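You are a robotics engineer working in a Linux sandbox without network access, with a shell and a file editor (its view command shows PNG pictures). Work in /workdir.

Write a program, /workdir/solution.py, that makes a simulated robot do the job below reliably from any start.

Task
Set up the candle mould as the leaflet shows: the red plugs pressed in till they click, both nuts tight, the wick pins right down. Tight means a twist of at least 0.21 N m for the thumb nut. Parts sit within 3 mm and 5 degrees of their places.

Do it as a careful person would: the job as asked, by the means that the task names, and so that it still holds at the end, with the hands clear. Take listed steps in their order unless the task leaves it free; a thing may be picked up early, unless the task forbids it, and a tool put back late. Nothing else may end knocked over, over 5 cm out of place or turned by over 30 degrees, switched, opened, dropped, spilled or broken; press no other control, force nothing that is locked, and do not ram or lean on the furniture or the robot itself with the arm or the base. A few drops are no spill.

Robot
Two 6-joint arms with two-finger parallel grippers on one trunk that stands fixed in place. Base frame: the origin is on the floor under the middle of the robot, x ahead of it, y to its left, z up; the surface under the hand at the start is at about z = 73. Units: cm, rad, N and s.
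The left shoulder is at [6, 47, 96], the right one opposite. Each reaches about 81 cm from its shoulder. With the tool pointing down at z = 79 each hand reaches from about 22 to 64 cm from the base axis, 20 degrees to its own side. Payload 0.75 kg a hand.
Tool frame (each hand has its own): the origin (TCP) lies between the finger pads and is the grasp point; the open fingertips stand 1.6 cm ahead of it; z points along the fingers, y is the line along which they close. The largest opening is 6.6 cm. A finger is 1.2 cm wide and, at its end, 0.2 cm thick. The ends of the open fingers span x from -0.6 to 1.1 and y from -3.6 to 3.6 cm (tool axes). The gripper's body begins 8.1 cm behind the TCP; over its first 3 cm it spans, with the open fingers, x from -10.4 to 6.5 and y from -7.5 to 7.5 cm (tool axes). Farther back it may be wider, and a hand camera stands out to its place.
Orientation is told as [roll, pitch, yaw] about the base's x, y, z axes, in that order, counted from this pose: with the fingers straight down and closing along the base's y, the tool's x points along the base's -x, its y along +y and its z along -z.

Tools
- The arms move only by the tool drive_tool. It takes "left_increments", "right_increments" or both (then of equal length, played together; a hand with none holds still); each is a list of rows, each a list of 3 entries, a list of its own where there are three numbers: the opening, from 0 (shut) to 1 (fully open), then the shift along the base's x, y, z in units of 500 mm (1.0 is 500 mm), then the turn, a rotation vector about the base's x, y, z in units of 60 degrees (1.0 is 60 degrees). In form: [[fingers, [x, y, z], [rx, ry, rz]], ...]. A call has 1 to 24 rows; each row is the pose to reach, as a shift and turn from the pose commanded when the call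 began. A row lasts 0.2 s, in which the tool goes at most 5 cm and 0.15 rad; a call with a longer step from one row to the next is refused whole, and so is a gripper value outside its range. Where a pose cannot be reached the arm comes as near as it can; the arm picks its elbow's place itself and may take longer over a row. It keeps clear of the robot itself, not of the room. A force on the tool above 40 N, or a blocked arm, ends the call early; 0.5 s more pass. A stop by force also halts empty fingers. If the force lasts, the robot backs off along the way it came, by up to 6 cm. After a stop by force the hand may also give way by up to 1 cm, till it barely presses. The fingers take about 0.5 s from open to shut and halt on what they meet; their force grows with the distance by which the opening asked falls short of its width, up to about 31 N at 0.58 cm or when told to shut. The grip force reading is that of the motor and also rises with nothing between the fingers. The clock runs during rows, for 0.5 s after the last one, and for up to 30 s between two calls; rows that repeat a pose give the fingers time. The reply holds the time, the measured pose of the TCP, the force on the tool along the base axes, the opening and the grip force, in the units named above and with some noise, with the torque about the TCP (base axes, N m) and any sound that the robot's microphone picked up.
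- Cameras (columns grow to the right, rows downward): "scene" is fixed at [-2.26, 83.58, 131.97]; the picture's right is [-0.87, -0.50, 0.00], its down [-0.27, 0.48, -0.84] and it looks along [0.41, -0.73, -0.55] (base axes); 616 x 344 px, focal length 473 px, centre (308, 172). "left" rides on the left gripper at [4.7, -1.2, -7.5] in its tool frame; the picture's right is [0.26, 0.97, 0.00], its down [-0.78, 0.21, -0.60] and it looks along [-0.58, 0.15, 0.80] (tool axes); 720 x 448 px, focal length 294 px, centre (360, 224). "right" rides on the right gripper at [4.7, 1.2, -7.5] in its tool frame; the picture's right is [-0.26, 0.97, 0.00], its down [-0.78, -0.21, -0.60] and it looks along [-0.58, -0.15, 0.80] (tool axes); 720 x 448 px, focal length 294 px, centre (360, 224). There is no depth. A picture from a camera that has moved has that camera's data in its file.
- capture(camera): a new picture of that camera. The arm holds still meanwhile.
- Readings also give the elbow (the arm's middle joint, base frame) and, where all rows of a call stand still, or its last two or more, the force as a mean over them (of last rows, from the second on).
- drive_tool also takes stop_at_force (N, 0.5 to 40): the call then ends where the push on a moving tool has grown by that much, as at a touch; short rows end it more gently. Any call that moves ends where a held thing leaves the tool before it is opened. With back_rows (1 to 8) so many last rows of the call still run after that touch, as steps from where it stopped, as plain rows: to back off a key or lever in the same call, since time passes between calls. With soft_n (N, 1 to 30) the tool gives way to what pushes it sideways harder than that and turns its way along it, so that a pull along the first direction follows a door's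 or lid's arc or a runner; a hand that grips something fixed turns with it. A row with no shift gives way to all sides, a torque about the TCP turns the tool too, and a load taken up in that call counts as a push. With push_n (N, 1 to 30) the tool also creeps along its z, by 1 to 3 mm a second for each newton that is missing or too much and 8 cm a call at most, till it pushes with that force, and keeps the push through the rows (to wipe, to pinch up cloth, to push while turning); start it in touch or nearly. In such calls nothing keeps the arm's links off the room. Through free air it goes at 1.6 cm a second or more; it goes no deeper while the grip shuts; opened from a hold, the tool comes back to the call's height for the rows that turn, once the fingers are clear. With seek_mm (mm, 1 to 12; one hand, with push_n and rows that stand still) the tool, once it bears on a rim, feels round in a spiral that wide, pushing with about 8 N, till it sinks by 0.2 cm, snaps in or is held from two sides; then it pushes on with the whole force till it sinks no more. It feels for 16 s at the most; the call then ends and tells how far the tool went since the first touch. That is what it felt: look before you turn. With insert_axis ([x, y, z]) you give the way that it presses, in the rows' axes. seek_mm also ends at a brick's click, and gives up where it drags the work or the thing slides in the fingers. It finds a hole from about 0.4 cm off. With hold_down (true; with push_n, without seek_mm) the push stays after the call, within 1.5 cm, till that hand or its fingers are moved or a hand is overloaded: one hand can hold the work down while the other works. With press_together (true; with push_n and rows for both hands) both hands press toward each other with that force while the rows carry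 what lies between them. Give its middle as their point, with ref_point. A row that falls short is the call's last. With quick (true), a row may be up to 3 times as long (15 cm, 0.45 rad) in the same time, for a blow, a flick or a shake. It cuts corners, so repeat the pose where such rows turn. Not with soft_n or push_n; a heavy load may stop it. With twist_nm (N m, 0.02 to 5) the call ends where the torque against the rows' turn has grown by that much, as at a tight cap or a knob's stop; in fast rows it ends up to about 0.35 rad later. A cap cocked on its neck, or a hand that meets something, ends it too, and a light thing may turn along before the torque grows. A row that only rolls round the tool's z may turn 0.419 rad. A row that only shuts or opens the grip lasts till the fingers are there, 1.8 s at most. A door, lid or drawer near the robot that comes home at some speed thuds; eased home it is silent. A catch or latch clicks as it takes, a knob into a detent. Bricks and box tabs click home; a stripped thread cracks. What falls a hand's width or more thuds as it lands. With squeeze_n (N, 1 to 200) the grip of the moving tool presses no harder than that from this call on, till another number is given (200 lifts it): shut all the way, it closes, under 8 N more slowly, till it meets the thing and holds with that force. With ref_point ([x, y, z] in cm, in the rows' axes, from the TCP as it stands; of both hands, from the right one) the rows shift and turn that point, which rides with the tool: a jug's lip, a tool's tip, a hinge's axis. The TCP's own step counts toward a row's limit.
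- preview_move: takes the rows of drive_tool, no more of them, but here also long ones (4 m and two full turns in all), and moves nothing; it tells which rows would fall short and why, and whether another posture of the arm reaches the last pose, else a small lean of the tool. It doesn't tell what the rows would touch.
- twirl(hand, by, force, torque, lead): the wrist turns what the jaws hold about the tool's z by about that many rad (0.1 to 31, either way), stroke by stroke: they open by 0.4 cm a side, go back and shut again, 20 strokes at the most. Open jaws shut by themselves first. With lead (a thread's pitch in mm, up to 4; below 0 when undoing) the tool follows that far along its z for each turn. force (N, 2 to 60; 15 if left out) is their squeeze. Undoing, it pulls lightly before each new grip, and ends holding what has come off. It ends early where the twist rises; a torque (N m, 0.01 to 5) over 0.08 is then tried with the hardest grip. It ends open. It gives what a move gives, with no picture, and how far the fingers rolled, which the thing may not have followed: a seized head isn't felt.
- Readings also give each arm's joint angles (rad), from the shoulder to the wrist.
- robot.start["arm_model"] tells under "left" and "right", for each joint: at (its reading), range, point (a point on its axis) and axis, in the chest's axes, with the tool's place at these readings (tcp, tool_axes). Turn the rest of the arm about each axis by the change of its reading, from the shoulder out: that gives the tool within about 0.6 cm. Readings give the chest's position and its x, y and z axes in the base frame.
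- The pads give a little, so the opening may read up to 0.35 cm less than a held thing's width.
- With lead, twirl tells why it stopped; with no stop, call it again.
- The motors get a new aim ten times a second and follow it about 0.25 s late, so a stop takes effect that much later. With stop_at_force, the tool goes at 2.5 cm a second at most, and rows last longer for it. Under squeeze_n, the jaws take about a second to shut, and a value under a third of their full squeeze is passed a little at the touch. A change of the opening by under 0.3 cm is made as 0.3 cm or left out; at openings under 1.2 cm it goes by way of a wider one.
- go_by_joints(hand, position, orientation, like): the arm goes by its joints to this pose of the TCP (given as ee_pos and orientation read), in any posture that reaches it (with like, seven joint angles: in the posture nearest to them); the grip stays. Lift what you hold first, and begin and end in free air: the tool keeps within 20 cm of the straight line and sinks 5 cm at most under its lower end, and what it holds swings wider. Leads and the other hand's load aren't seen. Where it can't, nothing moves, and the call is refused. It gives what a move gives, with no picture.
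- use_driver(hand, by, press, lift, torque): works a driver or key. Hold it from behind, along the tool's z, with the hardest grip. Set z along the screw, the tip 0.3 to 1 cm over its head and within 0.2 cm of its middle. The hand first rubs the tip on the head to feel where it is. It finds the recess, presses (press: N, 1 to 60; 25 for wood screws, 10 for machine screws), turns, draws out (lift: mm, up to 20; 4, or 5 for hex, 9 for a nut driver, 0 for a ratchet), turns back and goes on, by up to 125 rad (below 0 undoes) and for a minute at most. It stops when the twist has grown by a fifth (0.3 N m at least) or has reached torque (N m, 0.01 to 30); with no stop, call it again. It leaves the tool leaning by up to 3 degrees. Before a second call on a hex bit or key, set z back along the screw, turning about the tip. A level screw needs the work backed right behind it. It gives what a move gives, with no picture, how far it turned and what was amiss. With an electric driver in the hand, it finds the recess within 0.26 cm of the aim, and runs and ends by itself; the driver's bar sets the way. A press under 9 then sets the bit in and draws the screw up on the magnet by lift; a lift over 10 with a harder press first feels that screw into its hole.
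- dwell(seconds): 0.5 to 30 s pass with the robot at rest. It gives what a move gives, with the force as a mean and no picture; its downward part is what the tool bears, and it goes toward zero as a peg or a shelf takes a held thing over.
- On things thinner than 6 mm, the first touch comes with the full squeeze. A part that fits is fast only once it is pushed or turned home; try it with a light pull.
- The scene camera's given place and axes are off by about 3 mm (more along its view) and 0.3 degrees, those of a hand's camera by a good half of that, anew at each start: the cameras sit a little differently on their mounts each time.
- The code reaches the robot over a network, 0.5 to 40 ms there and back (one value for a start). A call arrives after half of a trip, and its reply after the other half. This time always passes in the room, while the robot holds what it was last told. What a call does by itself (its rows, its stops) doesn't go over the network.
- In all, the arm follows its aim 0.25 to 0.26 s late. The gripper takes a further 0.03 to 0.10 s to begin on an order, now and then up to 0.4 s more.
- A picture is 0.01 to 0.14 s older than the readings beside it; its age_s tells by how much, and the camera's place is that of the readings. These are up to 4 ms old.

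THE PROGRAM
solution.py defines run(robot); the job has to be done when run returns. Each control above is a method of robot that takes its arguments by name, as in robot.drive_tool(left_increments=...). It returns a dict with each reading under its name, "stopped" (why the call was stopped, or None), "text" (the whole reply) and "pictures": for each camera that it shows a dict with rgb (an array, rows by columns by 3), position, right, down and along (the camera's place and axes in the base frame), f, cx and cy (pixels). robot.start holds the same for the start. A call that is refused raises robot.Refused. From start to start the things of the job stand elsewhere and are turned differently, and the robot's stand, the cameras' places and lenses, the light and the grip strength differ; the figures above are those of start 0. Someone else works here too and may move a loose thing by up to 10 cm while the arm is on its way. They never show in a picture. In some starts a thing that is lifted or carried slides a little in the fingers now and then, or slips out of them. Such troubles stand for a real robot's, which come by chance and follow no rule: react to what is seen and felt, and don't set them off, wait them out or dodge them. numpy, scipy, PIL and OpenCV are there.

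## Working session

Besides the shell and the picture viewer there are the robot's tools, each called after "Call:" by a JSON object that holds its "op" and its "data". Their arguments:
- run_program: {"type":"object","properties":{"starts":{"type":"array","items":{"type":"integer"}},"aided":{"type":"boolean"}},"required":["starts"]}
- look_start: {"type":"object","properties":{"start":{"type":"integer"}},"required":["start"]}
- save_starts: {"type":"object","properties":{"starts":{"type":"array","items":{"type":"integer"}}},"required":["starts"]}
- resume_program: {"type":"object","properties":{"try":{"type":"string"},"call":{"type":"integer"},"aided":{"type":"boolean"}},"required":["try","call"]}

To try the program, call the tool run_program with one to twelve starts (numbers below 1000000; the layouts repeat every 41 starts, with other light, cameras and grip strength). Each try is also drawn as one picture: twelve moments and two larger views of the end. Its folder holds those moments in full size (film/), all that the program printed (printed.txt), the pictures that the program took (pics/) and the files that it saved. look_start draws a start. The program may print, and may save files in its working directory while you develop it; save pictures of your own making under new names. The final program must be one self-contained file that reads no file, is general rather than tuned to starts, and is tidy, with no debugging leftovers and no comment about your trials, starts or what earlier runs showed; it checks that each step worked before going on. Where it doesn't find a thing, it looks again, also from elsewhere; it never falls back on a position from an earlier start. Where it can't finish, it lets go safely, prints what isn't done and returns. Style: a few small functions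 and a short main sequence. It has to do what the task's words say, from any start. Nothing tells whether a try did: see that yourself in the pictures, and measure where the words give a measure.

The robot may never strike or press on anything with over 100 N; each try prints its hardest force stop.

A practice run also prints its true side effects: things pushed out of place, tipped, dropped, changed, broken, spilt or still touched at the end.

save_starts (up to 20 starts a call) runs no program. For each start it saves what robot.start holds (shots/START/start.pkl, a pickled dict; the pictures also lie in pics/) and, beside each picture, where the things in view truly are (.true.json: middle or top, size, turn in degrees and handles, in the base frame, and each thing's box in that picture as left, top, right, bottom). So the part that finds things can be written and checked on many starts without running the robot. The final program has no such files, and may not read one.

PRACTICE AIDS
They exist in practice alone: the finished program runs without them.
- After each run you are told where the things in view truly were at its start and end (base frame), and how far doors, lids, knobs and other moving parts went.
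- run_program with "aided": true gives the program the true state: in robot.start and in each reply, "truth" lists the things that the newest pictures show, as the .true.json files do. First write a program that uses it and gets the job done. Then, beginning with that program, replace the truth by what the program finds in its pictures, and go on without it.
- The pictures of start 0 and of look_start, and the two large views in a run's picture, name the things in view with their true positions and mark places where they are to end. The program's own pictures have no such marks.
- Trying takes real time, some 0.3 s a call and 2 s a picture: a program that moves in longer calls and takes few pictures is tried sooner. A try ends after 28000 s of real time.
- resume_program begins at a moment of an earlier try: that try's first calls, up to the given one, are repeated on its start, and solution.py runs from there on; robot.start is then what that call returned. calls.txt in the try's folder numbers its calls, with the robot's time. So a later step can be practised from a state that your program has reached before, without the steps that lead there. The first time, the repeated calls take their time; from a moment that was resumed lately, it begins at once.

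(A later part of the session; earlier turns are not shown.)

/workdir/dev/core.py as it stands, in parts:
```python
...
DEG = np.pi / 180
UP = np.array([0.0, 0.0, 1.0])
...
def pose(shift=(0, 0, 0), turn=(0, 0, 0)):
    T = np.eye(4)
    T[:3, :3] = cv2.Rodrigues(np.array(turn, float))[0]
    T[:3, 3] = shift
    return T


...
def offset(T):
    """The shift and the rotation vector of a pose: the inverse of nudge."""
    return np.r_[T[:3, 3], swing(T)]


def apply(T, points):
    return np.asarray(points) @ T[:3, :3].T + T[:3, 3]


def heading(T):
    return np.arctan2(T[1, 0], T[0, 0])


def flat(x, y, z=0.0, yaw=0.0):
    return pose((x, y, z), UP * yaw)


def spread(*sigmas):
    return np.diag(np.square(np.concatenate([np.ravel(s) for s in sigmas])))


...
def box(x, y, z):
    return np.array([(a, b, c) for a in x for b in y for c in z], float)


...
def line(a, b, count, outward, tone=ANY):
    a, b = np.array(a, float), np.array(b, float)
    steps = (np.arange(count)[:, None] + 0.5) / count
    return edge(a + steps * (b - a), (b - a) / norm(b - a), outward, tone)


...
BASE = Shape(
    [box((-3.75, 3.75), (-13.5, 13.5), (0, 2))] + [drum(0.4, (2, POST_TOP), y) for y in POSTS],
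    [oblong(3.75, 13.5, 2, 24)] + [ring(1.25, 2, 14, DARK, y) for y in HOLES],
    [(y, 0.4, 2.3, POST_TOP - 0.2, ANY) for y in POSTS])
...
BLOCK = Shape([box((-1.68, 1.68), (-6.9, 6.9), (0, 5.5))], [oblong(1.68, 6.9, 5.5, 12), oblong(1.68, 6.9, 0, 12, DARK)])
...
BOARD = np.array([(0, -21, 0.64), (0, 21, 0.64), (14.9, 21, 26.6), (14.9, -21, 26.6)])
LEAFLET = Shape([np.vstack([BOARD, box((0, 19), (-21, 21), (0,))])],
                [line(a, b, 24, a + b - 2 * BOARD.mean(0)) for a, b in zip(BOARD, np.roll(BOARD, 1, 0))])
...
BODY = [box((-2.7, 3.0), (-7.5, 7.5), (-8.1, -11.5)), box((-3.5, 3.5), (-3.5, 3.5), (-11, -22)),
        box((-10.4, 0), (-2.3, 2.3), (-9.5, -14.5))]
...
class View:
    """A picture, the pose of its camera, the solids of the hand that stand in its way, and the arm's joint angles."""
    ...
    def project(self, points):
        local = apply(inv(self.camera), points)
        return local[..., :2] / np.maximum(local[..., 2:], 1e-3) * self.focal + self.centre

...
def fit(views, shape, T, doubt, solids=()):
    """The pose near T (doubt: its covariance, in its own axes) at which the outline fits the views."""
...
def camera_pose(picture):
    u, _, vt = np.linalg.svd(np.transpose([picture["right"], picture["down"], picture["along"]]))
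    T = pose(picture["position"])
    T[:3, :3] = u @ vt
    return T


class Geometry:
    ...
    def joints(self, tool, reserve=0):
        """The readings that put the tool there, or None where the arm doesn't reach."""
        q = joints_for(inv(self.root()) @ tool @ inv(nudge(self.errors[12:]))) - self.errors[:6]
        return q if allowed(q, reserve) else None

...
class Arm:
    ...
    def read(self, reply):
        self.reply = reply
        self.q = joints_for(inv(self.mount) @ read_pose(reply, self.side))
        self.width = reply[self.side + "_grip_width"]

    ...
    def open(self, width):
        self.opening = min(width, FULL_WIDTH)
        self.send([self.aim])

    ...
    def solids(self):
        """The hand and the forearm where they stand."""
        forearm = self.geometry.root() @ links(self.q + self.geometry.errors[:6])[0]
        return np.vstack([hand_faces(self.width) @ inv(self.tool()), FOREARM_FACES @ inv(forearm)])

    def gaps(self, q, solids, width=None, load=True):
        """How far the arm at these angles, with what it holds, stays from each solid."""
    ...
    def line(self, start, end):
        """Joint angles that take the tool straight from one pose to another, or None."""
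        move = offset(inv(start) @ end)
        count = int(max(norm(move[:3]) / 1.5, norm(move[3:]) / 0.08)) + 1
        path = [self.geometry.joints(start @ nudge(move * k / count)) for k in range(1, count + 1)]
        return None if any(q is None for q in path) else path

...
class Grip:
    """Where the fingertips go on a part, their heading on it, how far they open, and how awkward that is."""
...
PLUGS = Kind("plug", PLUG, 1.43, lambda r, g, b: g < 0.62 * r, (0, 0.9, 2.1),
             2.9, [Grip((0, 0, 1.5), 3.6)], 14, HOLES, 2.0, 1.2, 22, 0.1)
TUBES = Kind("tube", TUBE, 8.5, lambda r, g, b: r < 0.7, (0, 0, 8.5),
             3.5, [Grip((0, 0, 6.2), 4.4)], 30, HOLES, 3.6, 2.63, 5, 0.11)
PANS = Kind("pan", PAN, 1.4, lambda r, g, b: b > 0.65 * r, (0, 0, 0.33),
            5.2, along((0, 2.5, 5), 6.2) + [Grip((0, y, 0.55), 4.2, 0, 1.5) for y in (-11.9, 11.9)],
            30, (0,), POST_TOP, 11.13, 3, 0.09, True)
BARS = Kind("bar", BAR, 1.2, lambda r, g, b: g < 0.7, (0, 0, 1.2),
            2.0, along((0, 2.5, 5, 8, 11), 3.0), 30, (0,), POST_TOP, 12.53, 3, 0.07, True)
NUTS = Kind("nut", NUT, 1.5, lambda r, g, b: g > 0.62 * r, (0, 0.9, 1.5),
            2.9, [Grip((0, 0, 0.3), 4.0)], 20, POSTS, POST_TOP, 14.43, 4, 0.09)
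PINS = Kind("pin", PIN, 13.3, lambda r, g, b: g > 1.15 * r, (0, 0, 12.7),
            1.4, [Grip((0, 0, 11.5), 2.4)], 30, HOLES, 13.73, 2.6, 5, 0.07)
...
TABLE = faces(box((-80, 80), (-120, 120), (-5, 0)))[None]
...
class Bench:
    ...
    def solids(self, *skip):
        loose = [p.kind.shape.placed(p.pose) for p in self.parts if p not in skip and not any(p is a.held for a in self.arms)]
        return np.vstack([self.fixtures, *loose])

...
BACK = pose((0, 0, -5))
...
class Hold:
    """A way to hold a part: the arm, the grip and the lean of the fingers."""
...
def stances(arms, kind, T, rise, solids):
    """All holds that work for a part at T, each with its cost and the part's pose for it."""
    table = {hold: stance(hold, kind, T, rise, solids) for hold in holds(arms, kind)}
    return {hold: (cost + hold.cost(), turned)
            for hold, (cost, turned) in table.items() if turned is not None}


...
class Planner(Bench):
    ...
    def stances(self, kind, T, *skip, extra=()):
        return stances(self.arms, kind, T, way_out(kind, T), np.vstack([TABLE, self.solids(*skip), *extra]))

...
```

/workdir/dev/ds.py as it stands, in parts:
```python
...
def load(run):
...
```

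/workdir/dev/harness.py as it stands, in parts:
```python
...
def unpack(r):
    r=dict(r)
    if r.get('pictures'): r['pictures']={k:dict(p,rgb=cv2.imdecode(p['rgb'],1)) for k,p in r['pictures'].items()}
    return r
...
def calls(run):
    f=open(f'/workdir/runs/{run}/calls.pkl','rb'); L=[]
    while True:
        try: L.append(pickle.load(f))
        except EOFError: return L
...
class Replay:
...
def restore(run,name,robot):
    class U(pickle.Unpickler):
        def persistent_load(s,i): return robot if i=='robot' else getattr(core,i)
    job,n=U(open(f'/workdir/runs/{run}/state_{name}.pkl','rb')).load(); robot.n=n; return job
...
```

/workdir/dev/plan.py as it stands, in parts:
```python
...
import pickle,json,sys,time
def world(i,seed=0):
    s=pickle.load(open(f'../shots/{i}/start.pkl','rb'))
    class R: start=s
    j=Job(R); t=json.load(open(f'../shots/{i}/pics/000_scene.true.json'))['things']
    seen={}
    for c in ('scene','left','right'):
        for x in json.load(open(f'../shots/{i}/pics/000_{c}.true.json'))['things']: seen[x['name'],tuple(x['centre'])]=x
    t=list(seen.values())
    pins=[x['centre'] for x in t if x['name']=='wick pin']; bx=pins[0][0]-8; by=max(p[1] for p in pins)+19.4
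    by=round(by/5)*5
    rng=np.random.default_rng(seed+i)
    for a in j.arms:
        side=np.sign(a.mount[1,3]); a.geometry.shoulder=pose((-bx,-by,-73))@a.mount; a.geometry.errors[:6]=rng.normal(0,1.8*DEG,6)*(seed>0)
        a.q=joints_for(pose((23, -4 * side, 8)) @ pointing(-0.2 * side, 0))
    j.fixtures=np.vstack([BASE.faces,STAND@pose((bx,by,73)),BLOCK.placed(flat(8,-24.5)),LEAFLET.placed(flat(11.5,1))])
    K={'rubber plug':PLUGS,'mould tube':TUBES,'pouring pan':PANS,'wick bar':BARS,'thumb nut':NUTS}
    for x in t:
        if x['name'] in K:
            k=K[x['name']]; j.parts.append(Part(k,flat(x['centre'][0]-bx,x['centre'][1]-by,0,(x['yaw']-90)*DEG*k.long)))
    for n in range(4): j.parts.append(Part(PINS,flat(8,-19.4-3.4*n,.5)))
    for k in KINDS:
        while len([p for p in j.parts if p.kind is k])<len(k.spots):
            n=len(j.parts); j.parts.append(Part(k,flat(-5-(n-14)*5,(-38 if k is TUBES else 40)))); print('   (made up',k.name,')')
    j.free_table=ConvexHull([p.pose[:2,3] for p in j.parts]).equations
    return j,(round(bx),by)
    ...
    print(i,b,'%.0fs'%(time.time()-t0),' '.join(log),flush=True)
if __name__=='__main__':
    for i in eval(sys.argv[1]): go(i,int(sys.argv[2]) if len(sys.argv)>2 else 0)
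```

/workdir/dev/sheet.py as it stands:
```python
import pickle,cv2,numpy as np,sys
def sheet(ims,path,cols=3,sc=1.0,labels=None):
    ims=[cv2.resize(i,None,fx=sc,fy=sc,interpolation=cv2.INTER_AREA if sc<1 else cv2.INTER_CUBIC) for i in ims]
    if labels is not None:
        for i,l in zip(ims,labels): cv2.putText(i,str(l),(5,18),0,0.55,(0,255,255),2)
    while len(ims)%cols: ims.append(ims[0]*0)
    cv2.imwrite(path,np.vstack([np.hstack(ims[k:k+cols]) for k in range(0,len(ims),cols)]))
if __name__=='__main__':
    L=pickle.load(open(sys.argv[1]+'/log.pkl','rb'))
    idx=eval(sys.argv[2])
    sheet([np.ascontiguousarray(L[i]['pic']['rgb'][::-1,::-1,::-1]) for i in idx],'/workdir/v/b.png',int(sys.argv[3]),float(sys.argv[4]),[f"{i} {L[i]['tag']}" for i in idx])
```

```bash
cd /workdir/dev; sleep 60; cat /tmp/pa.txt /tmp/pb.txt | grep -A1 "made up" | cut -c1-40 | tr '\n' ' '; cat /tmp/pa.txt /tmp/pb.txt | grep -E "^(37|38|39|40) " | cut -c1-300; cat > draw.py <<'E'
from plan import *
def draw(j,b,i,S=5):
    im=np.full((72*S,100*S,3),255,np.uint8)
    def P(p): return np.stack([(50-p[:,1])*S,(36-p[:,0])*S],1).astype(np.int32)
    def poly(pts,c): cv2.polylines(im,[cv2.convexHull(P(pts))],True,c,1)
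    for s in BASE.solids: poly(s,(0,0,0))
    poly(apply(flat(8,-24.5),BLOCK.solids[0]),(0,100,0)); poly(apply(flat(11.5,1),BOARD),(150,150,150))
    cv2.line(im,(0,int((36+b[0]-18)*S)),(100*S,int((36+b[0]-18)*S)),(200,0,200))
    C={PLUGS:(0,0,255),TUBES:(120,120,120),PANS:(255,100,0),BARS:(0,60,120),NUTS:(0,180,220),PINS:(0,180,0)}
    for p in j.parts: poly(apply(p.pose,np.vstack(p.kind.shape.solids)),C[p.kind])
    cv2.putText(im,'%d %s'%(i,b),(5,20),0,.6,(0,0,0)); cv2.rectangle(im,(0,0),(im.shape[1]-1,im.shape[0]-1),(0,0,0)); return im
if __name__=='__main__':
    ims=[draw(*world(i),i) for i in eval(sys.argv[1])]
    while len(ims)%3: ims.append(ims[0]*0)
    cv2.imwrite('../v/lay.png',np.vstack([np.hstack(ims[k:k+3]) for k in range(0,len(ims),3)]))
E
python3 draw.py "[3,5,8,28,30,31,34,36,0]"
```

```text
   (made up tube ) 0 (50, 10) 33s plL28(0.7) plL10(0.2) plL --    (made up plug ) 20 (40, 5) 26s plL28(0.9) plL0(0.1) plL1 --    (made up tube ) 40 (50, 0) 28s plL42(1.1) plL28(0.7) plL --    (made up plug )    (made up plug )    (made up pan ) 3 (40, -5) 21s plL35(0.9) plL20(0.7) plL --    (made up plug )    (made up pan ) 15 (40, 0) 17s plL28(0.7) plL10(0.3) plL 38 (50, 5) 35s plL28(0.7) plL20(0.7) plL10(0.2) plL35(1.3) tuR50(1.4) tuR42(1.0) tuR28(0.9) tuR66->-2,-22(2.2) tuR20(0.6) paL20s-2(0.3) baR42s-2(0.7) nuL42(0.9) nuL10(0.0) piR66(1.9) piR50(1.3) piR42(1.1) piR35(0.9)
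40 (50, 0) 28s plL42(1.1) plL28(0.7) plL35(1.1) plL42(1.3) tuR35(1.0) tuR28(0.7) tuR20(0.4) tuR10(0.5) paR35(0.5) baR28s-8(2.1) nuL0->-16,0(0.2) nuR10(0.0) nuL10(0.1) piR50(1.3) piR42(1.1) piR35(0.7) piR28(0.6)
   (made up plug )
   (made up plug )
   (made up pan )
   (made up tube )
```

View /workdir/v/lay.png

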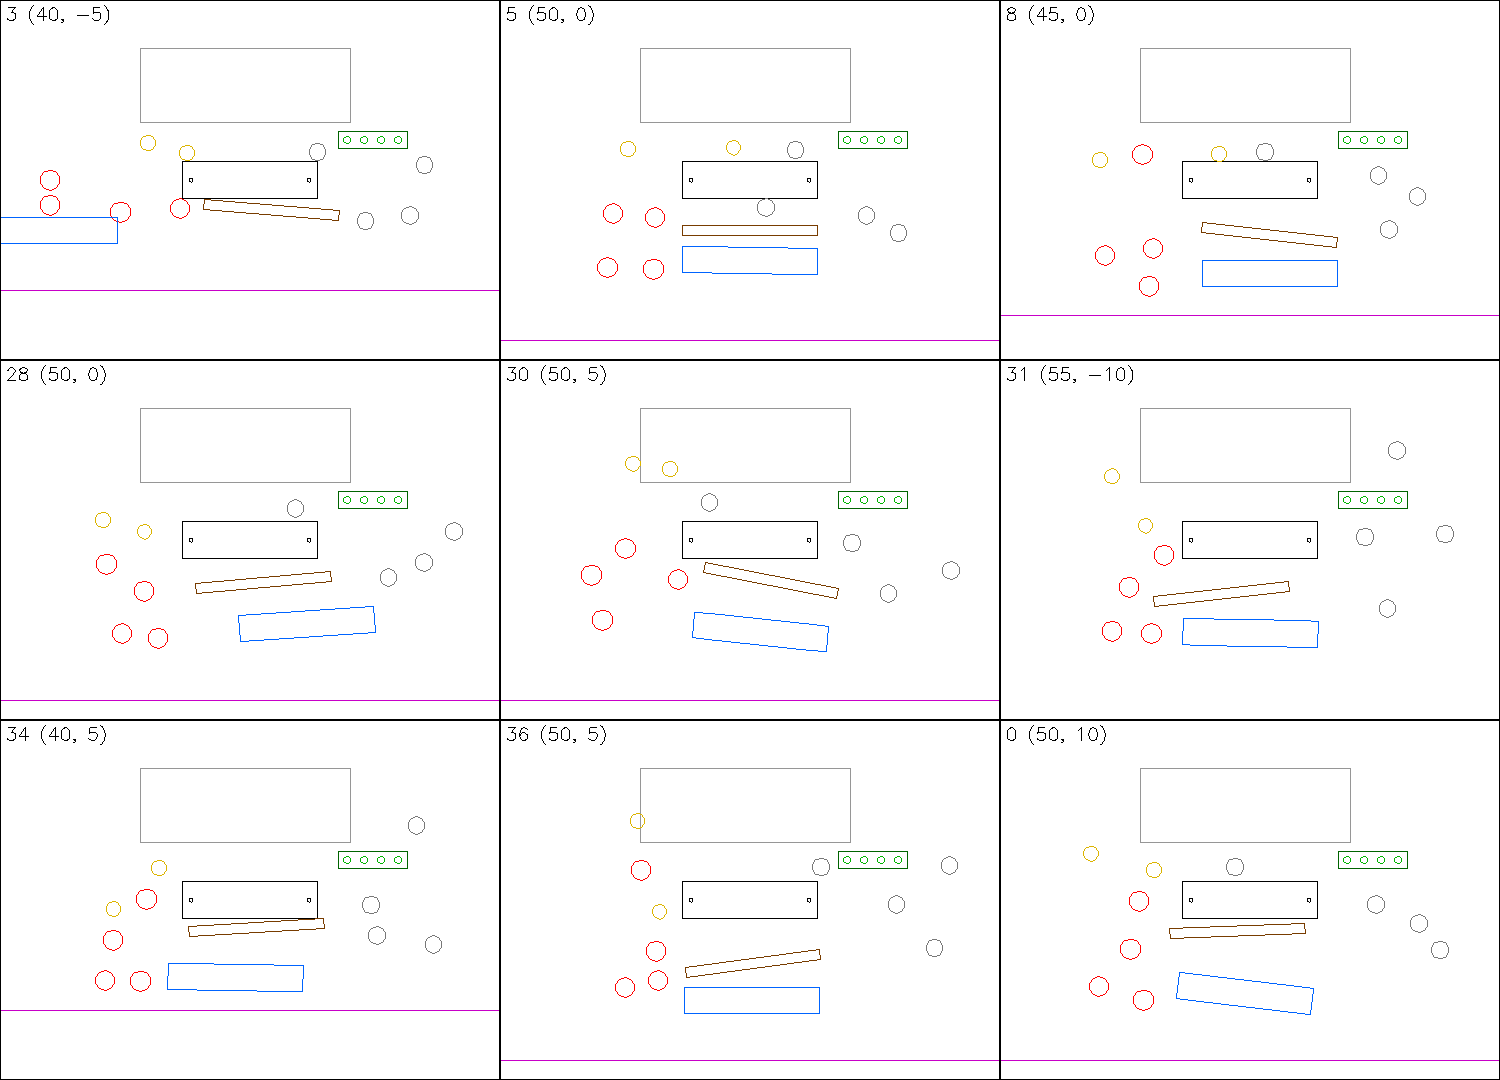

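```bash
cd /workdir/dev; cat > leaf.py <<'E'
from core import *
import pickle,json
out={}
for i in range(41):
    s=pickle.load(open(f'../shots/{i}/start.pkl','rb')); p=s['pictures']['scene']
    t=[x for c in ('scene','left','right') for x in json.load(open(f'../shots/{i}/pics/000_{c}.true.json'))['things']]
    pins=[x['centre'] for x in t if x['name']=='wick pin']; bx=pins[0][0]-8; by=round((max(q[1] for q in pins)+19.4)/5)*5
    v=View(p,pose((-bx,-by,-73))@camera_pose(p),TABLE[:0])
    wide = spread([1.5, 2.5, 0.1], [0.2 * DEG, 0.5 * DEG, 2 * DEG])
    f=max((fit([v],LEAFLET,flat(x,y),wide) for x in (12,16) for y in range(-20,21,4)),key=lambda f:f.match)
    out[i]=offset(f.pose)[[0,1,5]].tolist(); print(i,np.round(out[i],2),round(f.match,2),[x['centre'] for x in t if 'leaf' in x['name']][:1],(bx,by))
json.dump(out,open('leaf.json','w'))
E
python3 leaf.py
```

```text
0 [ 1.075e+01 -2.130e+00 -1.000e-02] 0.83 [] (50.2, 10)
1 [14.57 -4.22  0.11] 0.85 [] (50.2, -10)
2 [14.37  9.47 -0.02] 0.78 [] (45.2, -5)
3 [12.64  6.89  0.02] 0.69 [[62.0, 3.0, 86.3]] (40.2, -5)
4 [11.41 -2.09  0.05] 0.83 [] (50.2, 5)
5 [1.174e+01 6.900e-01 1.000e-02] 0.95 [] (50.2, 0)
6 [12.93 -1.07 -0.04] 0.85 [] (45.2, -10)
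7 [11.41  5.88  0.02] 0.91 [] (50.2, 5)
8 [12.34  1.5  -0.03] 0.87 [] (45.2, 0)
9 [11.46 -7.62  0.02] 0.65 [] (45.2, 10)
10 [ 1.224e+01 -6.750e+00 -1.000e-02] 0.77 [] (40.2, -5)
11 [1.09e+01 4.03e+00 1.00e-02] 0.81 [] (45.2, 0)
12 [13.38 -3.49 -0.  ] 0.95 [] (55.2, -5)
13 [ 11.71 -10.69   0.03] 0.85 [] (45.2, 0)
14 [12.96 -5.04 -0.05] 0.79 [] (50.2, -5)
15 [12.23 -0.66 -0.05] 0.88 [[62.3, -0.4, 86.3]] (40.2, 0)
16 [12.2   5.03 -0.03] 0.86 [] (50.2, -15)
17 [10.06 -9.58  0.02] 0.86 [] (50.2, -5)
18 [11.96  3.03  0.04] 0.97 [] (55.2, 0)
19 [12.33 -6.22  0.02] 0.85 [] (45.2, 10)
20 [ 1.294e+01 -3.340e+00  1.000e-02] 0.85 [[61.9, 1.5, 86.3]] (40.2, 5)
21 [11.76 -9.72 -0.07] 0.86 [] (45.2, 0)
22 [12.37 -3.53 -0.04] 0.91 [] (45.2, -10)
23 [ 1.345e+01 -5.480e+00 -1.000e-02] 0.98 [] (45.2, 0)
24 [12.11 -5.05 -0.06] 0.92 [] (50.2, 5)
25 [ 1.144e+01  4.160e+00 -1.000e-02] 0.95 [] (45.2, 0)
26 [11.83 -3.16 -0.04] 0.9 [] (40.2, 5)
27 [12.15  5.06  0.02] 0.82 [] (45.2, 0)
28 [ 1.125e+01  8.280e+00 -1.000e-02] 0.88 [] (50.2, 0)
29 [ 1.178e+01 -1.400e+00 -1.000e-02] 0.94 [] (40.2, 5)
30 [ 12.35 -12.89   0.02] 0.89 [] (50.2, 5)
31 [12.88 -2.6  -0.02] 0.72 [] (55.2, -10)
32 [ 1.22e+01 -1.54e+00  1.00e-02] 0.98 [] (45.2, 0)
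33 [10.29 -1.05 -0.02] 0.95 [] (50.2, -5)
34 [ 1.072e+01 -3.110e+00  1.000e-02] 0.93 [] (40.2, 5)
35 [11.83 -4.08 -0.03] 0.95 [] (45.2, 5)
36 [12.95 -3.7   0.07] 0.83 [] (50.2, 5)
37 [11.24  4.24 -0.  ] 0.87 [] (50.2, 5)
38 [15.17  2.56  0.04] 0.7 [] (50.2, 5)
39 [ 1.243e+01 -1.069e+01 -1.000e-02] 0.92 [] (45.2, -5)
40 [ 9.03  5.3  -0.11] 0.77 [] (50.2, 0)
```

```bash
cd /workdir/dev; export OMP_NUM_THREADS=1 OPENBLAS_NUM_THREADS=1; sed -i "s/LEAFLET.placed(flat(11.5,1))/LEAFLET.placed(flat(*LEAF[str(i)][:2],0,LEAF[str(i)][2]))/; s/^def world/LEAF=json.load(open('leaf.json'))\ndef world/" plan.py; sed -i "s/apply(flat(11.5,1),BOARD)/apply(flat(*LEAF[str(i)][:2],0,LEAF[str(i)][2]),BOARD)/" draw.py
cat > brute.py <<'E'
from plan import *
def brute(i,kind,near,grips,skip=()):
    j,b=world(i); part=min((p for p in j.parts if p.kind is kind),key=lambda p:norm(p.pose[:2,3]-near))
    solids=np.vstack([TABLE,j.solids(part,*[p for p in j.parts if p.kind in skip])]); print('layout',i,b,kind.name,part.pose[:2,3], 'std:',sorted((round(c,1),h.arm.side[0],round(h.tilt/DEG)) for h,(c,T) in j.stances(kind,part.pose,part).items())[:5])
    for g in grips:
        res=[]
        for arm in j.arms:
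            for tilt in range(-45,76,10):
                h=Hold(arm,g,tilt*DEG); best=None
                for yaw in ([heading(part.pose)/DEG+k for k in (0,180)] if kind.long else range(-180,180,6)):
                    tool=flat(*part.pose[:3,3],yaw*DEG)@h.tool(); qs=[arm.geometry.joints(P,1) for P in (tool,pose(UP*2)@tool,tool@BACK)]
                    if any(q is None for q in qs): continue
                    gap=[arm.gaps(q,solids,g.span,False) for q in qs]; m=min(x[1:].min() for x in gap)
                    if best is None or m>best[0]: best=(round(float(m),2),arm.side[0],tilt,round(yaw))
                if best and best[0]>-.2: res.append(best)
        print('  ',g.point,g.span,sorted(res,reverse=True)[:6])
if __name__=='__main__':
    N=[Grip((0,0,.3),4.0),Grip((0,0,.6),3.6)]
    brute(3,NUTS,(5,12),N,(TUBES,)); brute(8,NUTS,(5,6),N,(TUBES,)); brute(5,NUTS,(6,3),N,(TUBES,))
    Tb=[Grip((0,0,6.2),4.4),Grip((0,0,7.2),4.2)]
    brute(28,TUBES,(6,-9),Tb); brute(31,TUBES,(18,-29),Tb); brute(36,TUBES,(6,-14),Tb); brute(5,TUBES,(6,-9),Tb); brute(5,TUBES,(-6,-3),Tb)
    brute(34,BARS,(-5,0),BARS.grips+[Grip((0,12.5,.25),3,np.pi/2),Grip((0,-12.5,.25),3,np.pi/2)])
E
python3 brute.py
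```

```text
   (made up plug )
   (made up plug )
   (made up pan )
layout 3 (40, -5) nut [ 5.4 12.6] std: []
   (0, 0, 0.3) 4.0 [(0.04, 'l', 25, -132), (0.02, 'l', 15, -132), (0.01, 'l', -5, 48), (-0.04, 'l', -15, 48), (-0.07, 'l', 5, -132)]
   (0, 0, 0.6) 3.6 [(0.09, 'l', -5, -30), (0.04, 'l', 25, -132), (0.02, 'l', -15, 48), (-0.04, 'l', 15, -132), (-0.1, 'l', 5, 150)]
layout 8 (45, 0) nut [5.2 6.2] std: []
   (0, 0, 0.3) 4.0 [(-0.17, 'l', -5, 168)]
   (0, 0, 0.6) 3.6 [(0.12, 'l', -5, 174)]
layout 5 (50, 0) nut [6.5 3.3] std: []
   (0, 0, 0.3) 4.0 []
   (0, 0, 0.6) 3.6 []
layout 28 (50, 0) tube [ 6.3 -9.1] std: []
   (0, 0, 6.2) 4.4 [(0.59, 'r', 75, 18), (0.09, 'r', 15, 54), (0.09, 'r', -15, -180), (0.0, 'r', 65, -18), (-0.12, 'r', 55, -18), (-0.14, 'r', 25, 54)]
   (0, 0, 7.2) 4.2 [(0.81, 'r', 75, 18), (0.71, 'r', -15, -168), (0.44, 'r', 15, 60), (0.19, 'r', 25, 96), (0.1, 'r', 65, -18), (0.02, 'r', 35, 72)]
layout 31 (55, -10) tube [ 17.9 -29.4] std: []
   (0, 0, 6.2) 4.4 [(0.23, 'r', 25, 24), (-0.1, 'r', -25, -162), (-0.15, 'r', 55, 54)]
   (0, 0, 7.2) 4.2 [(0.69, 'r', -25, -156), (0.54, 'r', 65, 54), (0.33, 'r', -45, -126), (0.26, 'r', 75, 48), (0.2, 'r', 45, 54), (0.19, 'r', 55, 54)]
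layout 36 (50, 5) tube [  6.6 -14.2] std: []
   (0, 0, 6.2) 4.4 [(0.59, 'r', 75, -12), (-0.05, 'r', 55, 24), (-0.05, 'r', 15, 60), (-0.1, 'r', -15, 174), (-0.11, 'r', 65, 24), (-0.19, 'r', 25, 60)]
   (0, 0, 7.2) 4.2 [(0.7, 'r', 75, -12), (0.44, 'r', -15, 174), (0.08, 'r', 15, 18), (-0.0, 'r', 35, 30), (-0.0, 'r', 25, 6), (-0.08, 'r', 65, 48)]
layout 5 (50, 0) tube [ 6.  -9.1] std: [(np.float64(2.4), 'r', 66)]
   (0, 0, 6.2) 4.4 [(0.1, 'r', 65, 24), (0.09, 'r', 15, 60), (0.09, 'r', -15, -174), (-0.17, 'r', 25, -18), (-0.18, 'r', -25, -180)]
   (0, 0, 7.2) 4.2 [(0.6, 'r', -15, -156), (0.35, 'r', 15, 60), (0.22, 'r', 35, 78), (0.18, 'r', 65, 12), (0.01, 'r', 45, -30), (-0.02, 'r', 25, 48)]
layout 5 (50, 0) tube [-5.5 -3.2] std: [(np.float64(0.0), 'l', 20), (np.float64(0.0), 'r', 10), (np.float64(0.0), 'r', 20), (np.float64(0.1), 'l', 28), (np.float64(0.2), 'r', 28)]
   (0, 0, 6.2) 4.4 [(3.1, 'l', 45, 6), (3.02, 'l', 15, -54), (2.88, 'r', -35, -144), (2.88, 'r', -45, 150), (2.84, 'r', 35, 24), (2.77, 'l', 25, -96)]
   (0, 0, 7.2) 4.2 [(3.85, 'l', 45, 6), (3.6, 'l', -45, -174), (3.07, 'r', 35, 24), (3.07, 'l', 35, 12), (3.03, 'r', -45, 150), (3.02, 'r', -35, -150)]
layout 34 (40, 5) bar [-5.5 -1.3] std: []
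   (0, 0, 0.25) 3.0 []
   (0, -2.5, 0.25) 3.0 []
   (0, -5, 0.25) 3.0 []
   (0, -8, 0.25) 3.0 [(-0.16, 'l', 5, -177), (-0.19, 'l', 55, -177)]
   (0, -11, 0.25) 3.0 [(0.03, 'l', 35, -177), (-0.04, 'l', 45, -177), (-0.1, 'l', -15, -177), (-0.13, 'l', -25, -177), (-0.18, 'r', -35, -177), (-0.18, 'l', -35, -177)]
   (0, 12.5, 0.25) 3 [(0.04, 'l', -25, 3), (0.03, 'l', -35, 3), (-0.05, 'l', 25, 3), (-0.08, 'l', 35, 3), (-0.1, 'l', 45, 3)]
   (0, -12.5, 0.25) 3 [(0.1, 'l', 25, -177), (0.07, 'l', 35, -177), (0.05, 'l', 55, -177), (0.04, 'l', 45, -177), (-0.08, 'l', -25, -177), (-0.1, 'l', -35, -177)]
```

```bash
cd /workdir; for s in 0 1 2 3 12; do echo == $s; grep -A12 -E "pick (bar|pan)" runs/018_start$s/log.txt | grep -vE "settle|true-est" | cut -c1-170; done; grep -E "found|leaflet" runs/018_start3/log.txt | cut -c1-100
```

```text
== 0
== 1
  pick pan [-17.9   0.8   0. ] right tilt 10 0 hd 6 moved [ 0.01 -0.05  0.01] 0.9 86 to [ 0.   0.  11.1] hd 0 cost 0.1 t 463.9
    width 5.17 32.7 off [0.02 0.02 0.07]
    in hand [0.3 0.3 0.1] [ 0.1 -0.  -0. ] 0.88 77 base 0.37 39 [-0. -0.  0.]
      probe [ 0.02 -0.09 14.46] [ 0.1  0.2 -0.2] [0.7, 0.1, -0.1] 5.17 
      down [ 0.09  0.05 11.23] [ 0.3 -0.  -0.2] [0.4, -0.8, 0.0] 5.17 
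      0.4 [ 0.04 -0.04 11.1 ] [ 0.1  0.1 -0.1] [-1.1, -0.4, 2.6] 5.17 
      1 [ 0.07 -0.04 11.09] [ 0.1  0.  -0.1] [-0.3, 0.0, 7.9] 5.17 
    check [ 0.3 -0.6 -0.6] [0.5 0.3 0.1] 1.0 78
== checkpoint pan call 283 t 499.6 {'cpu': (0, 70), 'go_by_joints': (2, 2), 'drive_tool': (222, 1028), 'capture': (59, 82)}
  pick bar [-10.1  -9.8   0. ] right tilt 42 2.5 hd 5 moved [-0.04 -0.08  0.02] 0.65 99 to [ 0.   0.  12.5] hd 0 cost 0.7 t 506.5
    width 1.93 32.7 off [-1.65  0.16  1.95]
    in hand [0.3 0.4 0.2] [ 0.  -0.5  0. ] 0.63 65 base 0.08 6 [ 0. -0.  0.]
      probe [-0.03 -0.07 14.42] [-0.1 -0.1 -0.5] [0.0, 0.3, 1.6] 1.93 
      down [ 0.15  0.07 12.88] [ 0.  -0.1 -0.4] [-4.6, -5.0, 6.5] 1.93 
      0.4 [ 0.13  0.07 12.87] [ 0.3 -0.1 -0.3] [-2.5, -4.3, 8.4] 1.93 
      1 [ 0.13  0.06 12.81] [ 0.3 -0.1 -0.4] [-2.2, -2.5, 9.5] 1.93 
    check [ 0.5 -0.2  4.9] [ 1.9 -0.6 -0.1] 0.49 91
== checkpoint bar call 305 t 536.4 {'cpu': (0, 71), 'go_by_joints': (2, 2), 'drive_tool': (241, 1122), 'capture': (62, 86)}
== 2
  pick pan [-15.8  -5.4  -0. ] right tilt 10 0 hd 175 moved [-0.07 -0.01 -0.01] 1.0 86 to [ 0.   0.  11.1] hd 0 cost 0.0 t 489.8
    width 5.14 33.0 off [-0.08 -0.09  0.1 ]
    in hand [ 0.4 -0.3  0.2] [ 0.1 -0.1 -0.1] 0.94 77 base 0.36 39 [ 0.  0. -0.]
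      probe [ 0.05 -0.01 14.53] [-0.1 -0.1 -0.2] [1.4, -0.7, -0.8] 5.14 
      down [ 0.01 -0.   11.22] [-0.4  0.2 -0.1] [-0.1, 0.4, -0.5] 5.14 
      0.4 [ 0.03  0.02 11.1 ] [-0.1  0.2 -0.1] [-0.1, 0.8, 6.5] 5.14 
      1 [ 0.03  0.01 11.1 ] [ 0.  0. -0.] [-0.3, -0.5, 6.3] 5.14 
    check [-0.1 -0.1 -1. ] [0.3 0.5 0.1] 1.0 80
== checkpoint pan call 290 t 525.9 {'cpu': (0, 65), 'go_by_joints': (2, 2), 'drive_tool': (228, 1114), 'capture': (60, 83)}
  pick bar [-7.8 -7.3  0. ] right tilt 35 5 hd -4 moved [-0.53  0.27  0.05] 0.34 97 to [ 0.   0.  12.5] hd 0 cost 1.0 t 532.5
  found bar [-7.86  1.67] 0.84 336
TROUBLE no way to bring a bar to its place
== checkpoint trouble call 301 t 546.1 {'cpu': (0, 65), 'go_by_joints': (2, 2), 'drive_tool': (235, 1149), 'capture': (64, 90)}
== 3
  pick bar [-6.  -4.3  0. ] right tilt 42 5 hd -5 moved [-0.06 -0.05  0.  ] 0.71 110 to [ -8. -22.   0.] hd 0 cost 2.5 t 409.4
    width 1.88 33.1 off [-3.52  0.03  3.64]
    in hand [ 0.3  0.9 -0.1] [ 0.2  0.2 -0.4] 0.67 72 base 0.99 33 [-0.  -0.  -0.1]
    check [ 2.  -1.4  0.4] [-0.1 -0.8 -0.2] 0.83 118
TROUBLE no way to bring a pan to its place
== checkpoint trouble call 232 t 429.3 {'cpu': (0, 71), 'go_by_joints': (2, 3), 'drive_tool': (178, 887), 'capture': (52, 74)}
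== 12
  pick bar [-8.4 -2.1  0. ] right tilt 0 0 hd -176 moved [-0.02 -0.07  0.  ] 0.96 82 to [-10.  -6.   0.] hd 0 cost 0.0 t 391.2
    width 1.88 33.3 off [-0.1  -0.12  0.03]
    in hand [ 0.2 -0.3  0.4] [0.  0.4 0.1] 0.84 47 base 0.91 10 [0. 0. 0.]
    check [-0.3  1.2  2.7] [-0.7  1.1  0.1] 0.68 82
  pick tube [ -5.6 -28.7   0. ] right tilt 35 0 hd -19 moved [ 0.03  0.   -0.01] 0.87 89 to [0.  7.5 2.6] hd 45 cost 1.0 t 421.1
    width 3.28 32.6 off [ 0.17 -0.    0.18]
    in hand [ 0.2 -0.3 -0. ] [-0.  -0.2 -0. ] 1.0 74 base 0.85 31 [ 0.  -0.1  0.1]
--
  pick pan [-18.5  -8.3  -0. ] right tilt 35 0 hd -174 moved [-0.    0.02 -0.04] 0.95 83 to [ 0.   0.  11.1] hd 0 cost 0.7 t 580.0
    width 5.15 33.0 off [ 0.15 -0.03  0.3 ]
    in hand [ 0.5 -0.2  0.4] [-0.1 -0.2 -0.2] 0.99 79 base 0.24 23 [ 0. -0.  0.]
      probe [ 0.05  0.07 14.71] [ 0.1 -0.2 -0.3] [1.0, 0.2, -0.6] 5.15 
      down [-0.05  0.01 11.34] [ 0.1 -0.2 -0.2] [-1.6, -1.1, -1.0] 5.15 
      0.4 [-0.07 -0.07 11.13] [-0.1 -0.  -0.1] [-0.3, -0.1, 1.4] 5.15 
      1 [-0.04 -0.06 11.12] [ 0.1 -0.1 -0.2] [-2.4, -0.6, 2.2] 5.15 
    check [-0.7 -0.4 -1.1] [0.  0.2 0.1] 0.94 81
== checkpoint pan call 320 t 617.4 {'cpu': (0, 72), 'go_by_joints': (2, 2), 'drive_tool': (254, 1258), 'capture': (64, 93)}
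  pick bar [-10.  -6.   0.] right tilt 42 5 hd 0 moved [0.01 0.25 0.01] 0.78 110 to [ 0.   0.  12.5] hd 0 cost 1.2 t 622.6
    width 1.88 33.2 off [-3.42  0.18  3.58]
    in hand [-0.  1.  1.] [ 0.1 -0.5  0. ] 0.6 58 base 0.11 2 [-0. -0.  0.]
      probe [ 0.08 -0.   14.63] [-0.  -0.1 -0.2] [-0.3, 0.7, 0.5] 1.88 
      down [ 0.12  0.1  13.08] [ 0.4 -0.2 -0.1] [-1.7, -2.0, 3.8] 1.88 
      0.4 [ 0.09  0.09 12.8 ] [ 0.5 -0.3 -0. ] [-2.7, -1.5, 5.1] 1.88 
      1 [ 0.11  0.09 12.72] [ 0.5 -0.2 -0. ] [-3.4, -0.6, 6.5] 1.88 
    check [ 0.5 -0.1  0.3] [-0.1 -0.7 -0. ] 0.48 97
== checkpoint bar call 343 t 657.0 {'cpu': (0, 73), 'go_by_joints': (2, 2), 'drive_tool': (274, 1345), 'capture': (67, 97)}
leaflet [12.12  7.88  0.01  0.    0.    0.01] 0.95 block [  7.96 -24.48   0.07   0.    -0.     0.  ]
  found plug [-6.39 25.86] 0.89 637
  found plug [-5.7  13.98] 0.86 748
  found plug [-19.4   30.61] 0.88 330
  found plug [-19.14  20.29] 0.86 417
  found tube [  5.6  -13.49] 0.85 1285
  found tube [ -8.2  -23.16] 0.8 909
  found tube [  2.96 -34.91] 0.8 843
  found tube [ -7.09 -32.06] 0.79 683
  found pan [-14.97   0.96] 0.9 1061
  found bar [-5.98 -4.32] 0.67 1820
  found nut [ 5.34 12.58] 0.88 740
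  found nut [ 7.36 20.37] 0.83 760
  found pin [  8.01 -22.81] 0.93 288
  found pin [  8.05 -26.23] 0.92 299
  found pin [  8.04 -29.63] 0.92 276
  found pin [  7.96 -19.41] 0.89 309
```

```bash
cd /workdir; ls runs/023_start12/pics | tail -40 | tr '\n' ' '; ls runs/023_start12/film; cat dev/ih.py
```

```text
723_right.json 723_right.png 729_right.json 729_right.png 736_right.json 736_right.png 740_right.json 740_right.png 742_right.json 742_right.png 751_left.json 751_left.png 752_right.json 752_right.png 764_right.json 764_right.png 767_right.json 767_right.png 776_left.json 776_left.png 777_right.json 777_right.png 786_right.json 786_right.png 789_right.json 789_right.png 797_left.json 797_left.png 798_right.json 798_right.png 807_right.json 807_right.png 810_right.json 810_right.png 817_left.json 817_left.png 818_right.json 818_right.png 832_right.json 832_right.png 00_657s.png
01_731s.png
02_770s.png
03_858s.png
04_953s.png
05_1005s.png
06_1119s.png
07_1179s.png
08_1316s.png
09_1460s.png
10_1539s.png
11_1643s.png
import sys
from harness import *
from sheet import sheet
run=sys.argv[1]; L=calls(run); idx=eval(sys.argv[2]); crop=eval(sys.argv[3]) if len(sys.argv)>3 else (60,300,240,520); sc=float(sys.argv[4]) if len(sys.argv)>4 else 1.6
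cols=int(sys.argv[5]) if len(sys.argv)>5 else 4
ims=[];lab=[]
for n in idx:
    if n>=len(L) or L[n][0]!='capture': continue
    r=unpack(L[n][2]); p=list(r['pictures'].values())[0]
    ims.append(np.ascontiguousarray(p['rgb'][crop[0]:crop[1],crop[2]:crop[3],::-1])); lab.append(n)
print(lab)
sheet(ims,'../v/b.png',cols,sc,lab)
```

```bash
cd /workdir/dev; python3 - <<'E'
from core import *
from harness import *
L=calls('023_start12'); j=restore('023_start12','pin',None)
caps=[i for i,c in enumerate(L) if c[0]=='capture' and c[1]['camera']=='left'][-4:]
ims=[]
for i in (caps[0],caps[3]):
    rep=next(L[k][2] for k in range(i-1,0,-1) if 'left_ee_pos' in L[k][2])
    for a in j.arms: a.read(rep)
    l,r=j.arms; p=unpack(L[i][2])['pictures']['left']; v=View(p,l.tool()@l.lens,TABLE[:0])
    im=cv2.resize(p['rgb'][...,::-1],None,fx=2,fy=2,interpolation=cv2.INTER_CUBIC); im=(255*(im/255)**.6).astype(np.uint8); im2=im.copy()
    for c in BODY+[box((2, 6.5), (-2.1, 2.1), (-7.3, -9.5))]:
        P=(v.project(apply(r.tool(),c))*2+.5).astype(int)
        for a in range(8):
            for b in (1,2,4):
                if not a&b: cv2.line(im2,tuple(P[a].tolist()),tuple(P[a|b].tolist()),(0,255,0),1)
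    ims.append(np.hstack([im[150:896,300:1140],im2[150:896,300:1140]]))
cv2.imwrite('../v/b.png',np.vstack(ims))
E
```

```text
Traceback (most recent call last):
  File "<stdin>", line 3, in <module>
  File "/workdir/dev/harness.py", line 64, in restore
    job,n=U(open(f'/workdir/runs/{run}/state_{name}.pkl','rb')).load(); robot.n=n; return job
                                                                        ^^^^^^^
AttributeError: 'NoneType' object has no attribute 'n' and no __dict__ for setting new attributes
```

View /workdir/v/b.png

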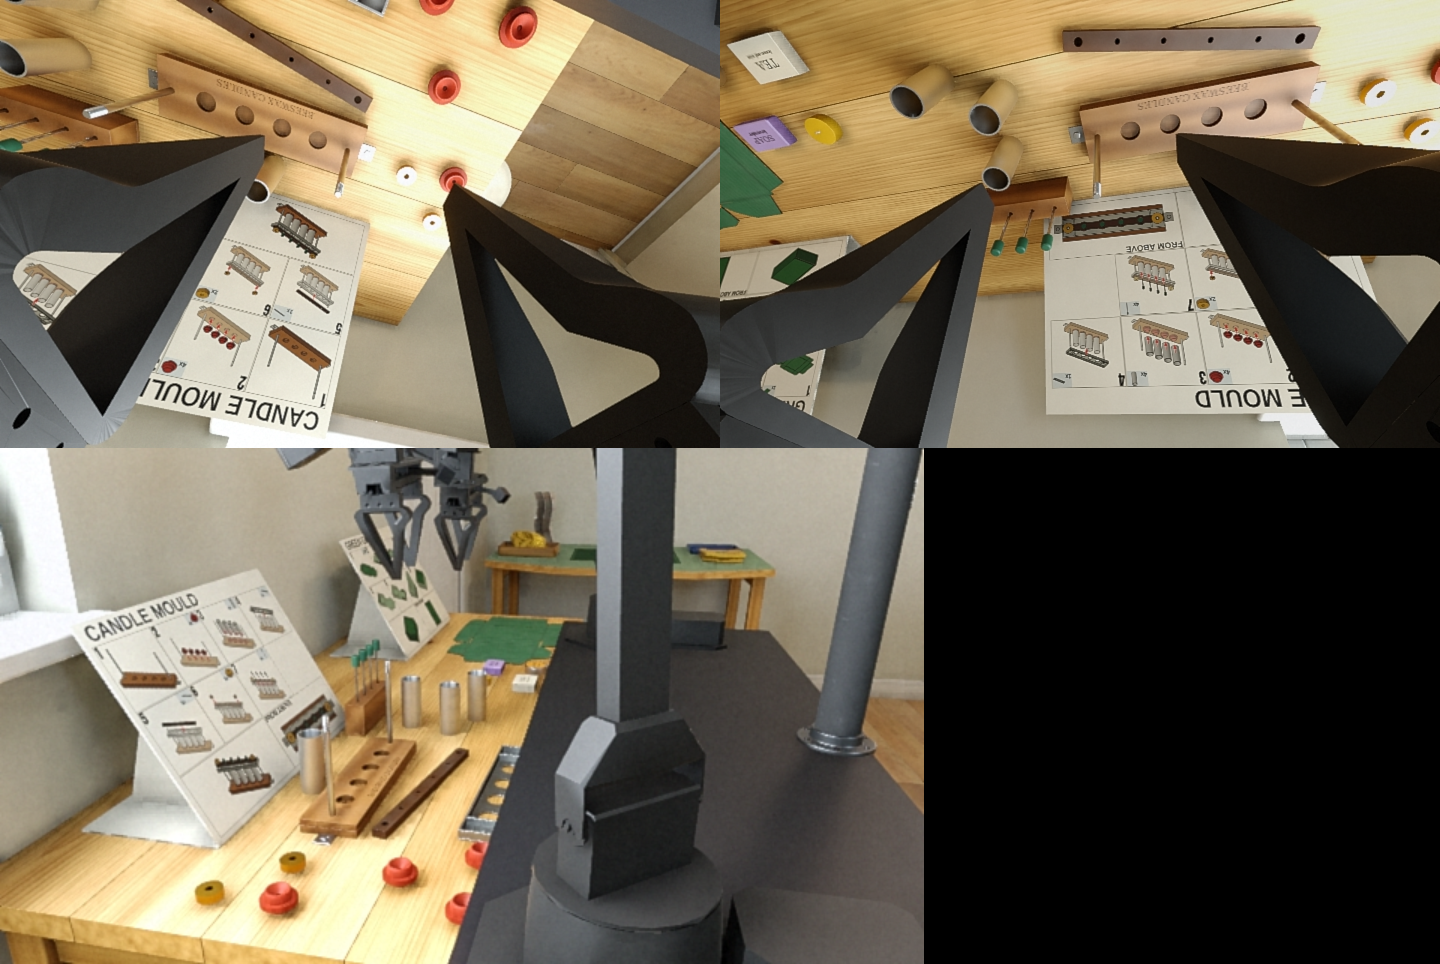

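```bash
cd /workdir/dev; cat > t12.py <<'E'
from core import *
from harness import *
R=Replay('023_start12'); L=R.L; j=restore('023_start12','pin',R)
caps=[i for i,c in enumerate(L) if c[0]=='capture' and c[1]['camera']=='left'][-4:]
ims=[]
for i in (caps[0],caps[3]):
    rep=next(L[k][2] for k in range(i-1,0,-1) if 'left_ee_pos' in L[k][2])
    for a in j.arms: a.read(rep)
    l,r=j.arms; p=unpack(L[i][2])['pictures']['left']; v=View(p,l.tool()@l.lens,TABLE[:0])
    im=cv2.resize(p['rgb'][...,::-1],None,fx=2,fy=2,interpolation=cv2.INTER_CUBIC); im=(255*(im/255)**.6).astype(np.uint8); im2=im.copy()
    for c in BODY+[box((2, 6.5), (-2.1, 2.1), (-7.3, -9.5))]:
        P=(v.project(apply(r.tool(),c))*2+.5).astype(int)
        for a in range(8):
            for b in (1,2,4):
                if not a&b: cv2.line(im2,tuple(P[a].tolist()),tuple(P[a|b].tolist()),(0,255,0),1)
    ims.append(np.hstack([im[50:750,300:1100],im2[50:750,300:1100]]))
cv2.imwrite('../v/b.png',np.vstack(ims))
E
python3 t12.py
```

```text
(no output)
```

View /workdir/v/b.png

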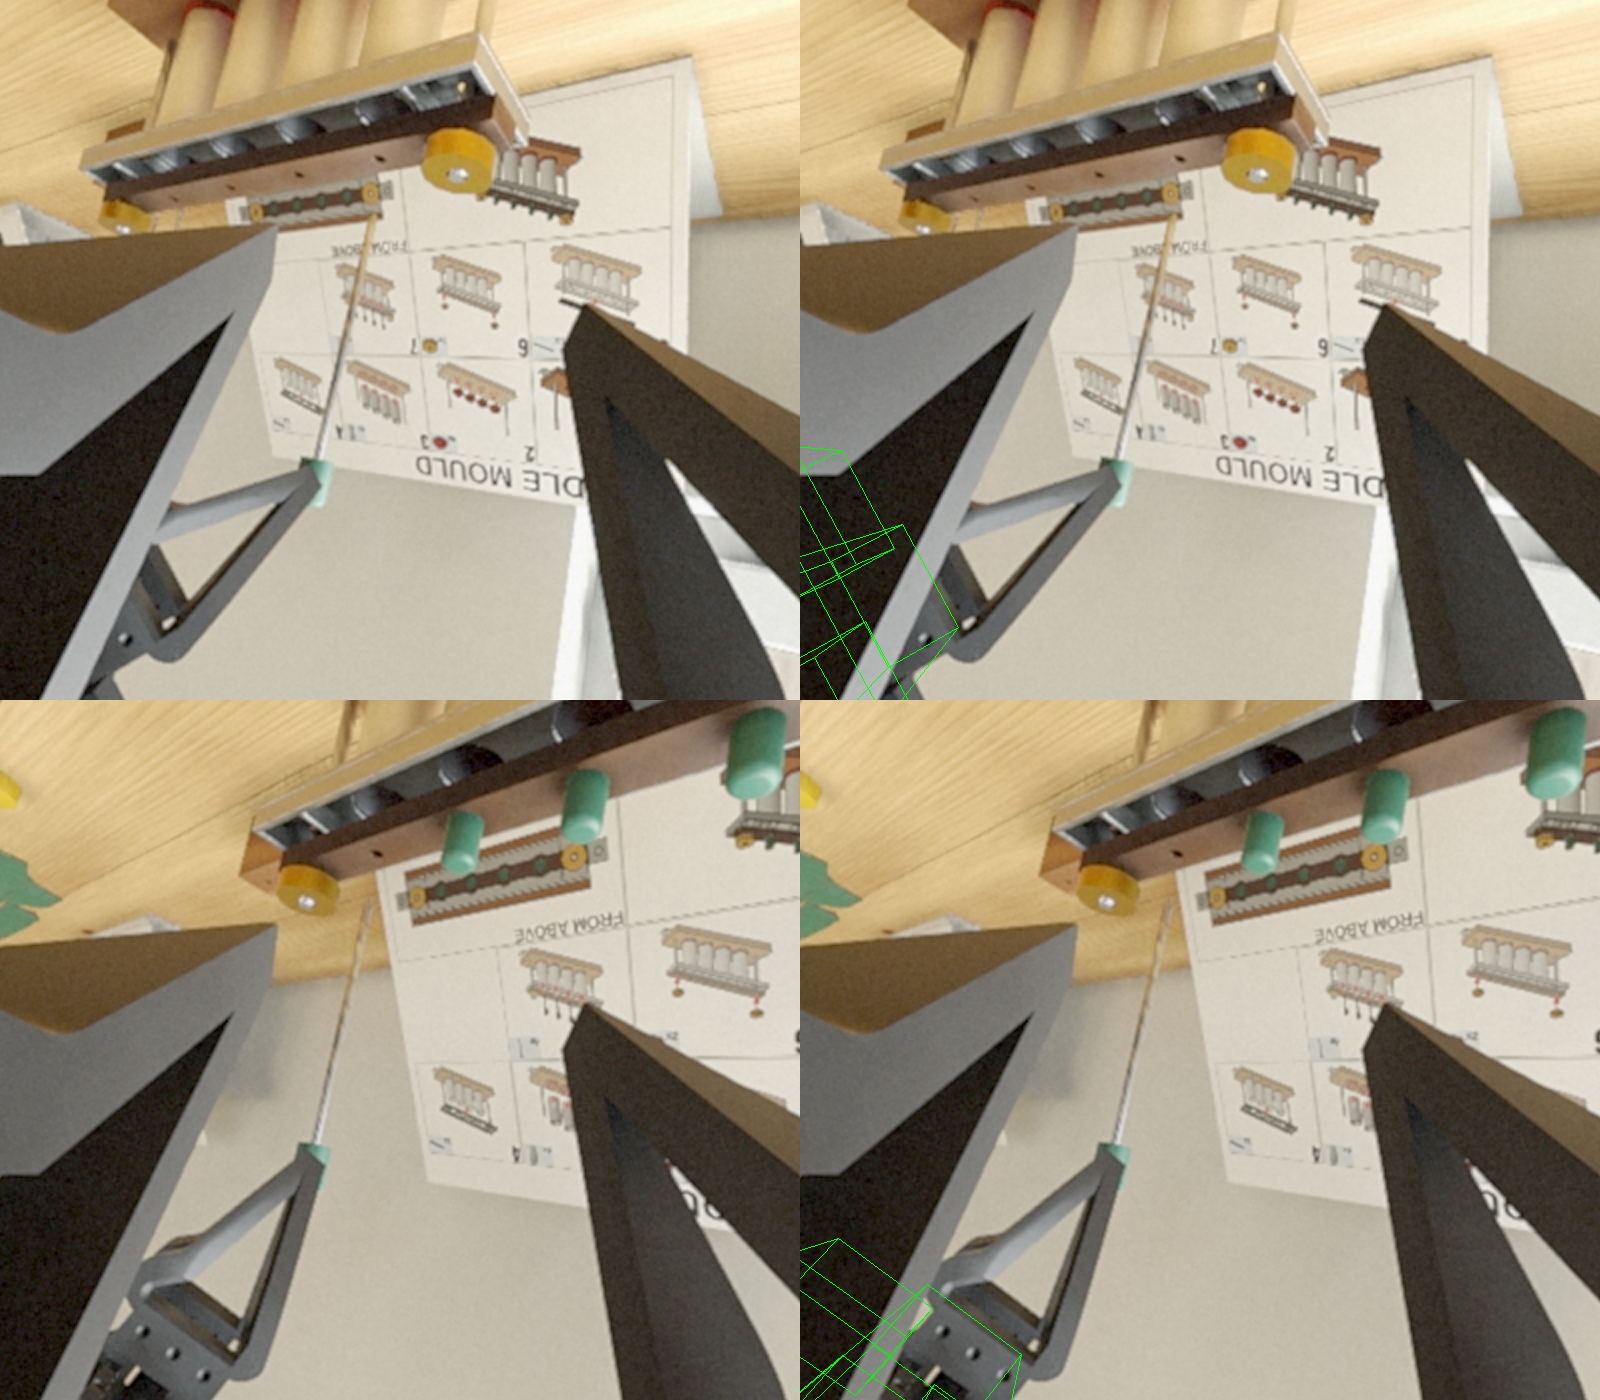

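```bash
cd /workdir/dev; cat > t13.py <<'E'
from core import *
from harness import *
import glob
fs=['../runs/023_start12/film/00_657s.png','../runs/023_start12/film/07_1179s.png','../runs/023_start12/film/10_1539s.png','../runs/023_start12/film/02_770s.png']
print([cv2.imread(f).shape for f in fs]); ims=[]
for f in fs:
    im=cv2.imread(f)[0:260,180:440]; im=cv2.resize(im,None,fx=2.6,fy=2.6,interpolation=cv2.INTER_CUBIC); ims.append((255*(im/255)**.6).astype(np.uint8))
cv2.imwrite('../v/b.png',np.vstack([np.hstack(ims[:2]),np.hstack(ims[2:])]))
E
python3 t13.py
```

```text
[(400, 640, 3), (400, 640, 3), (400, 640, 3), (400, 640, 3)]
```

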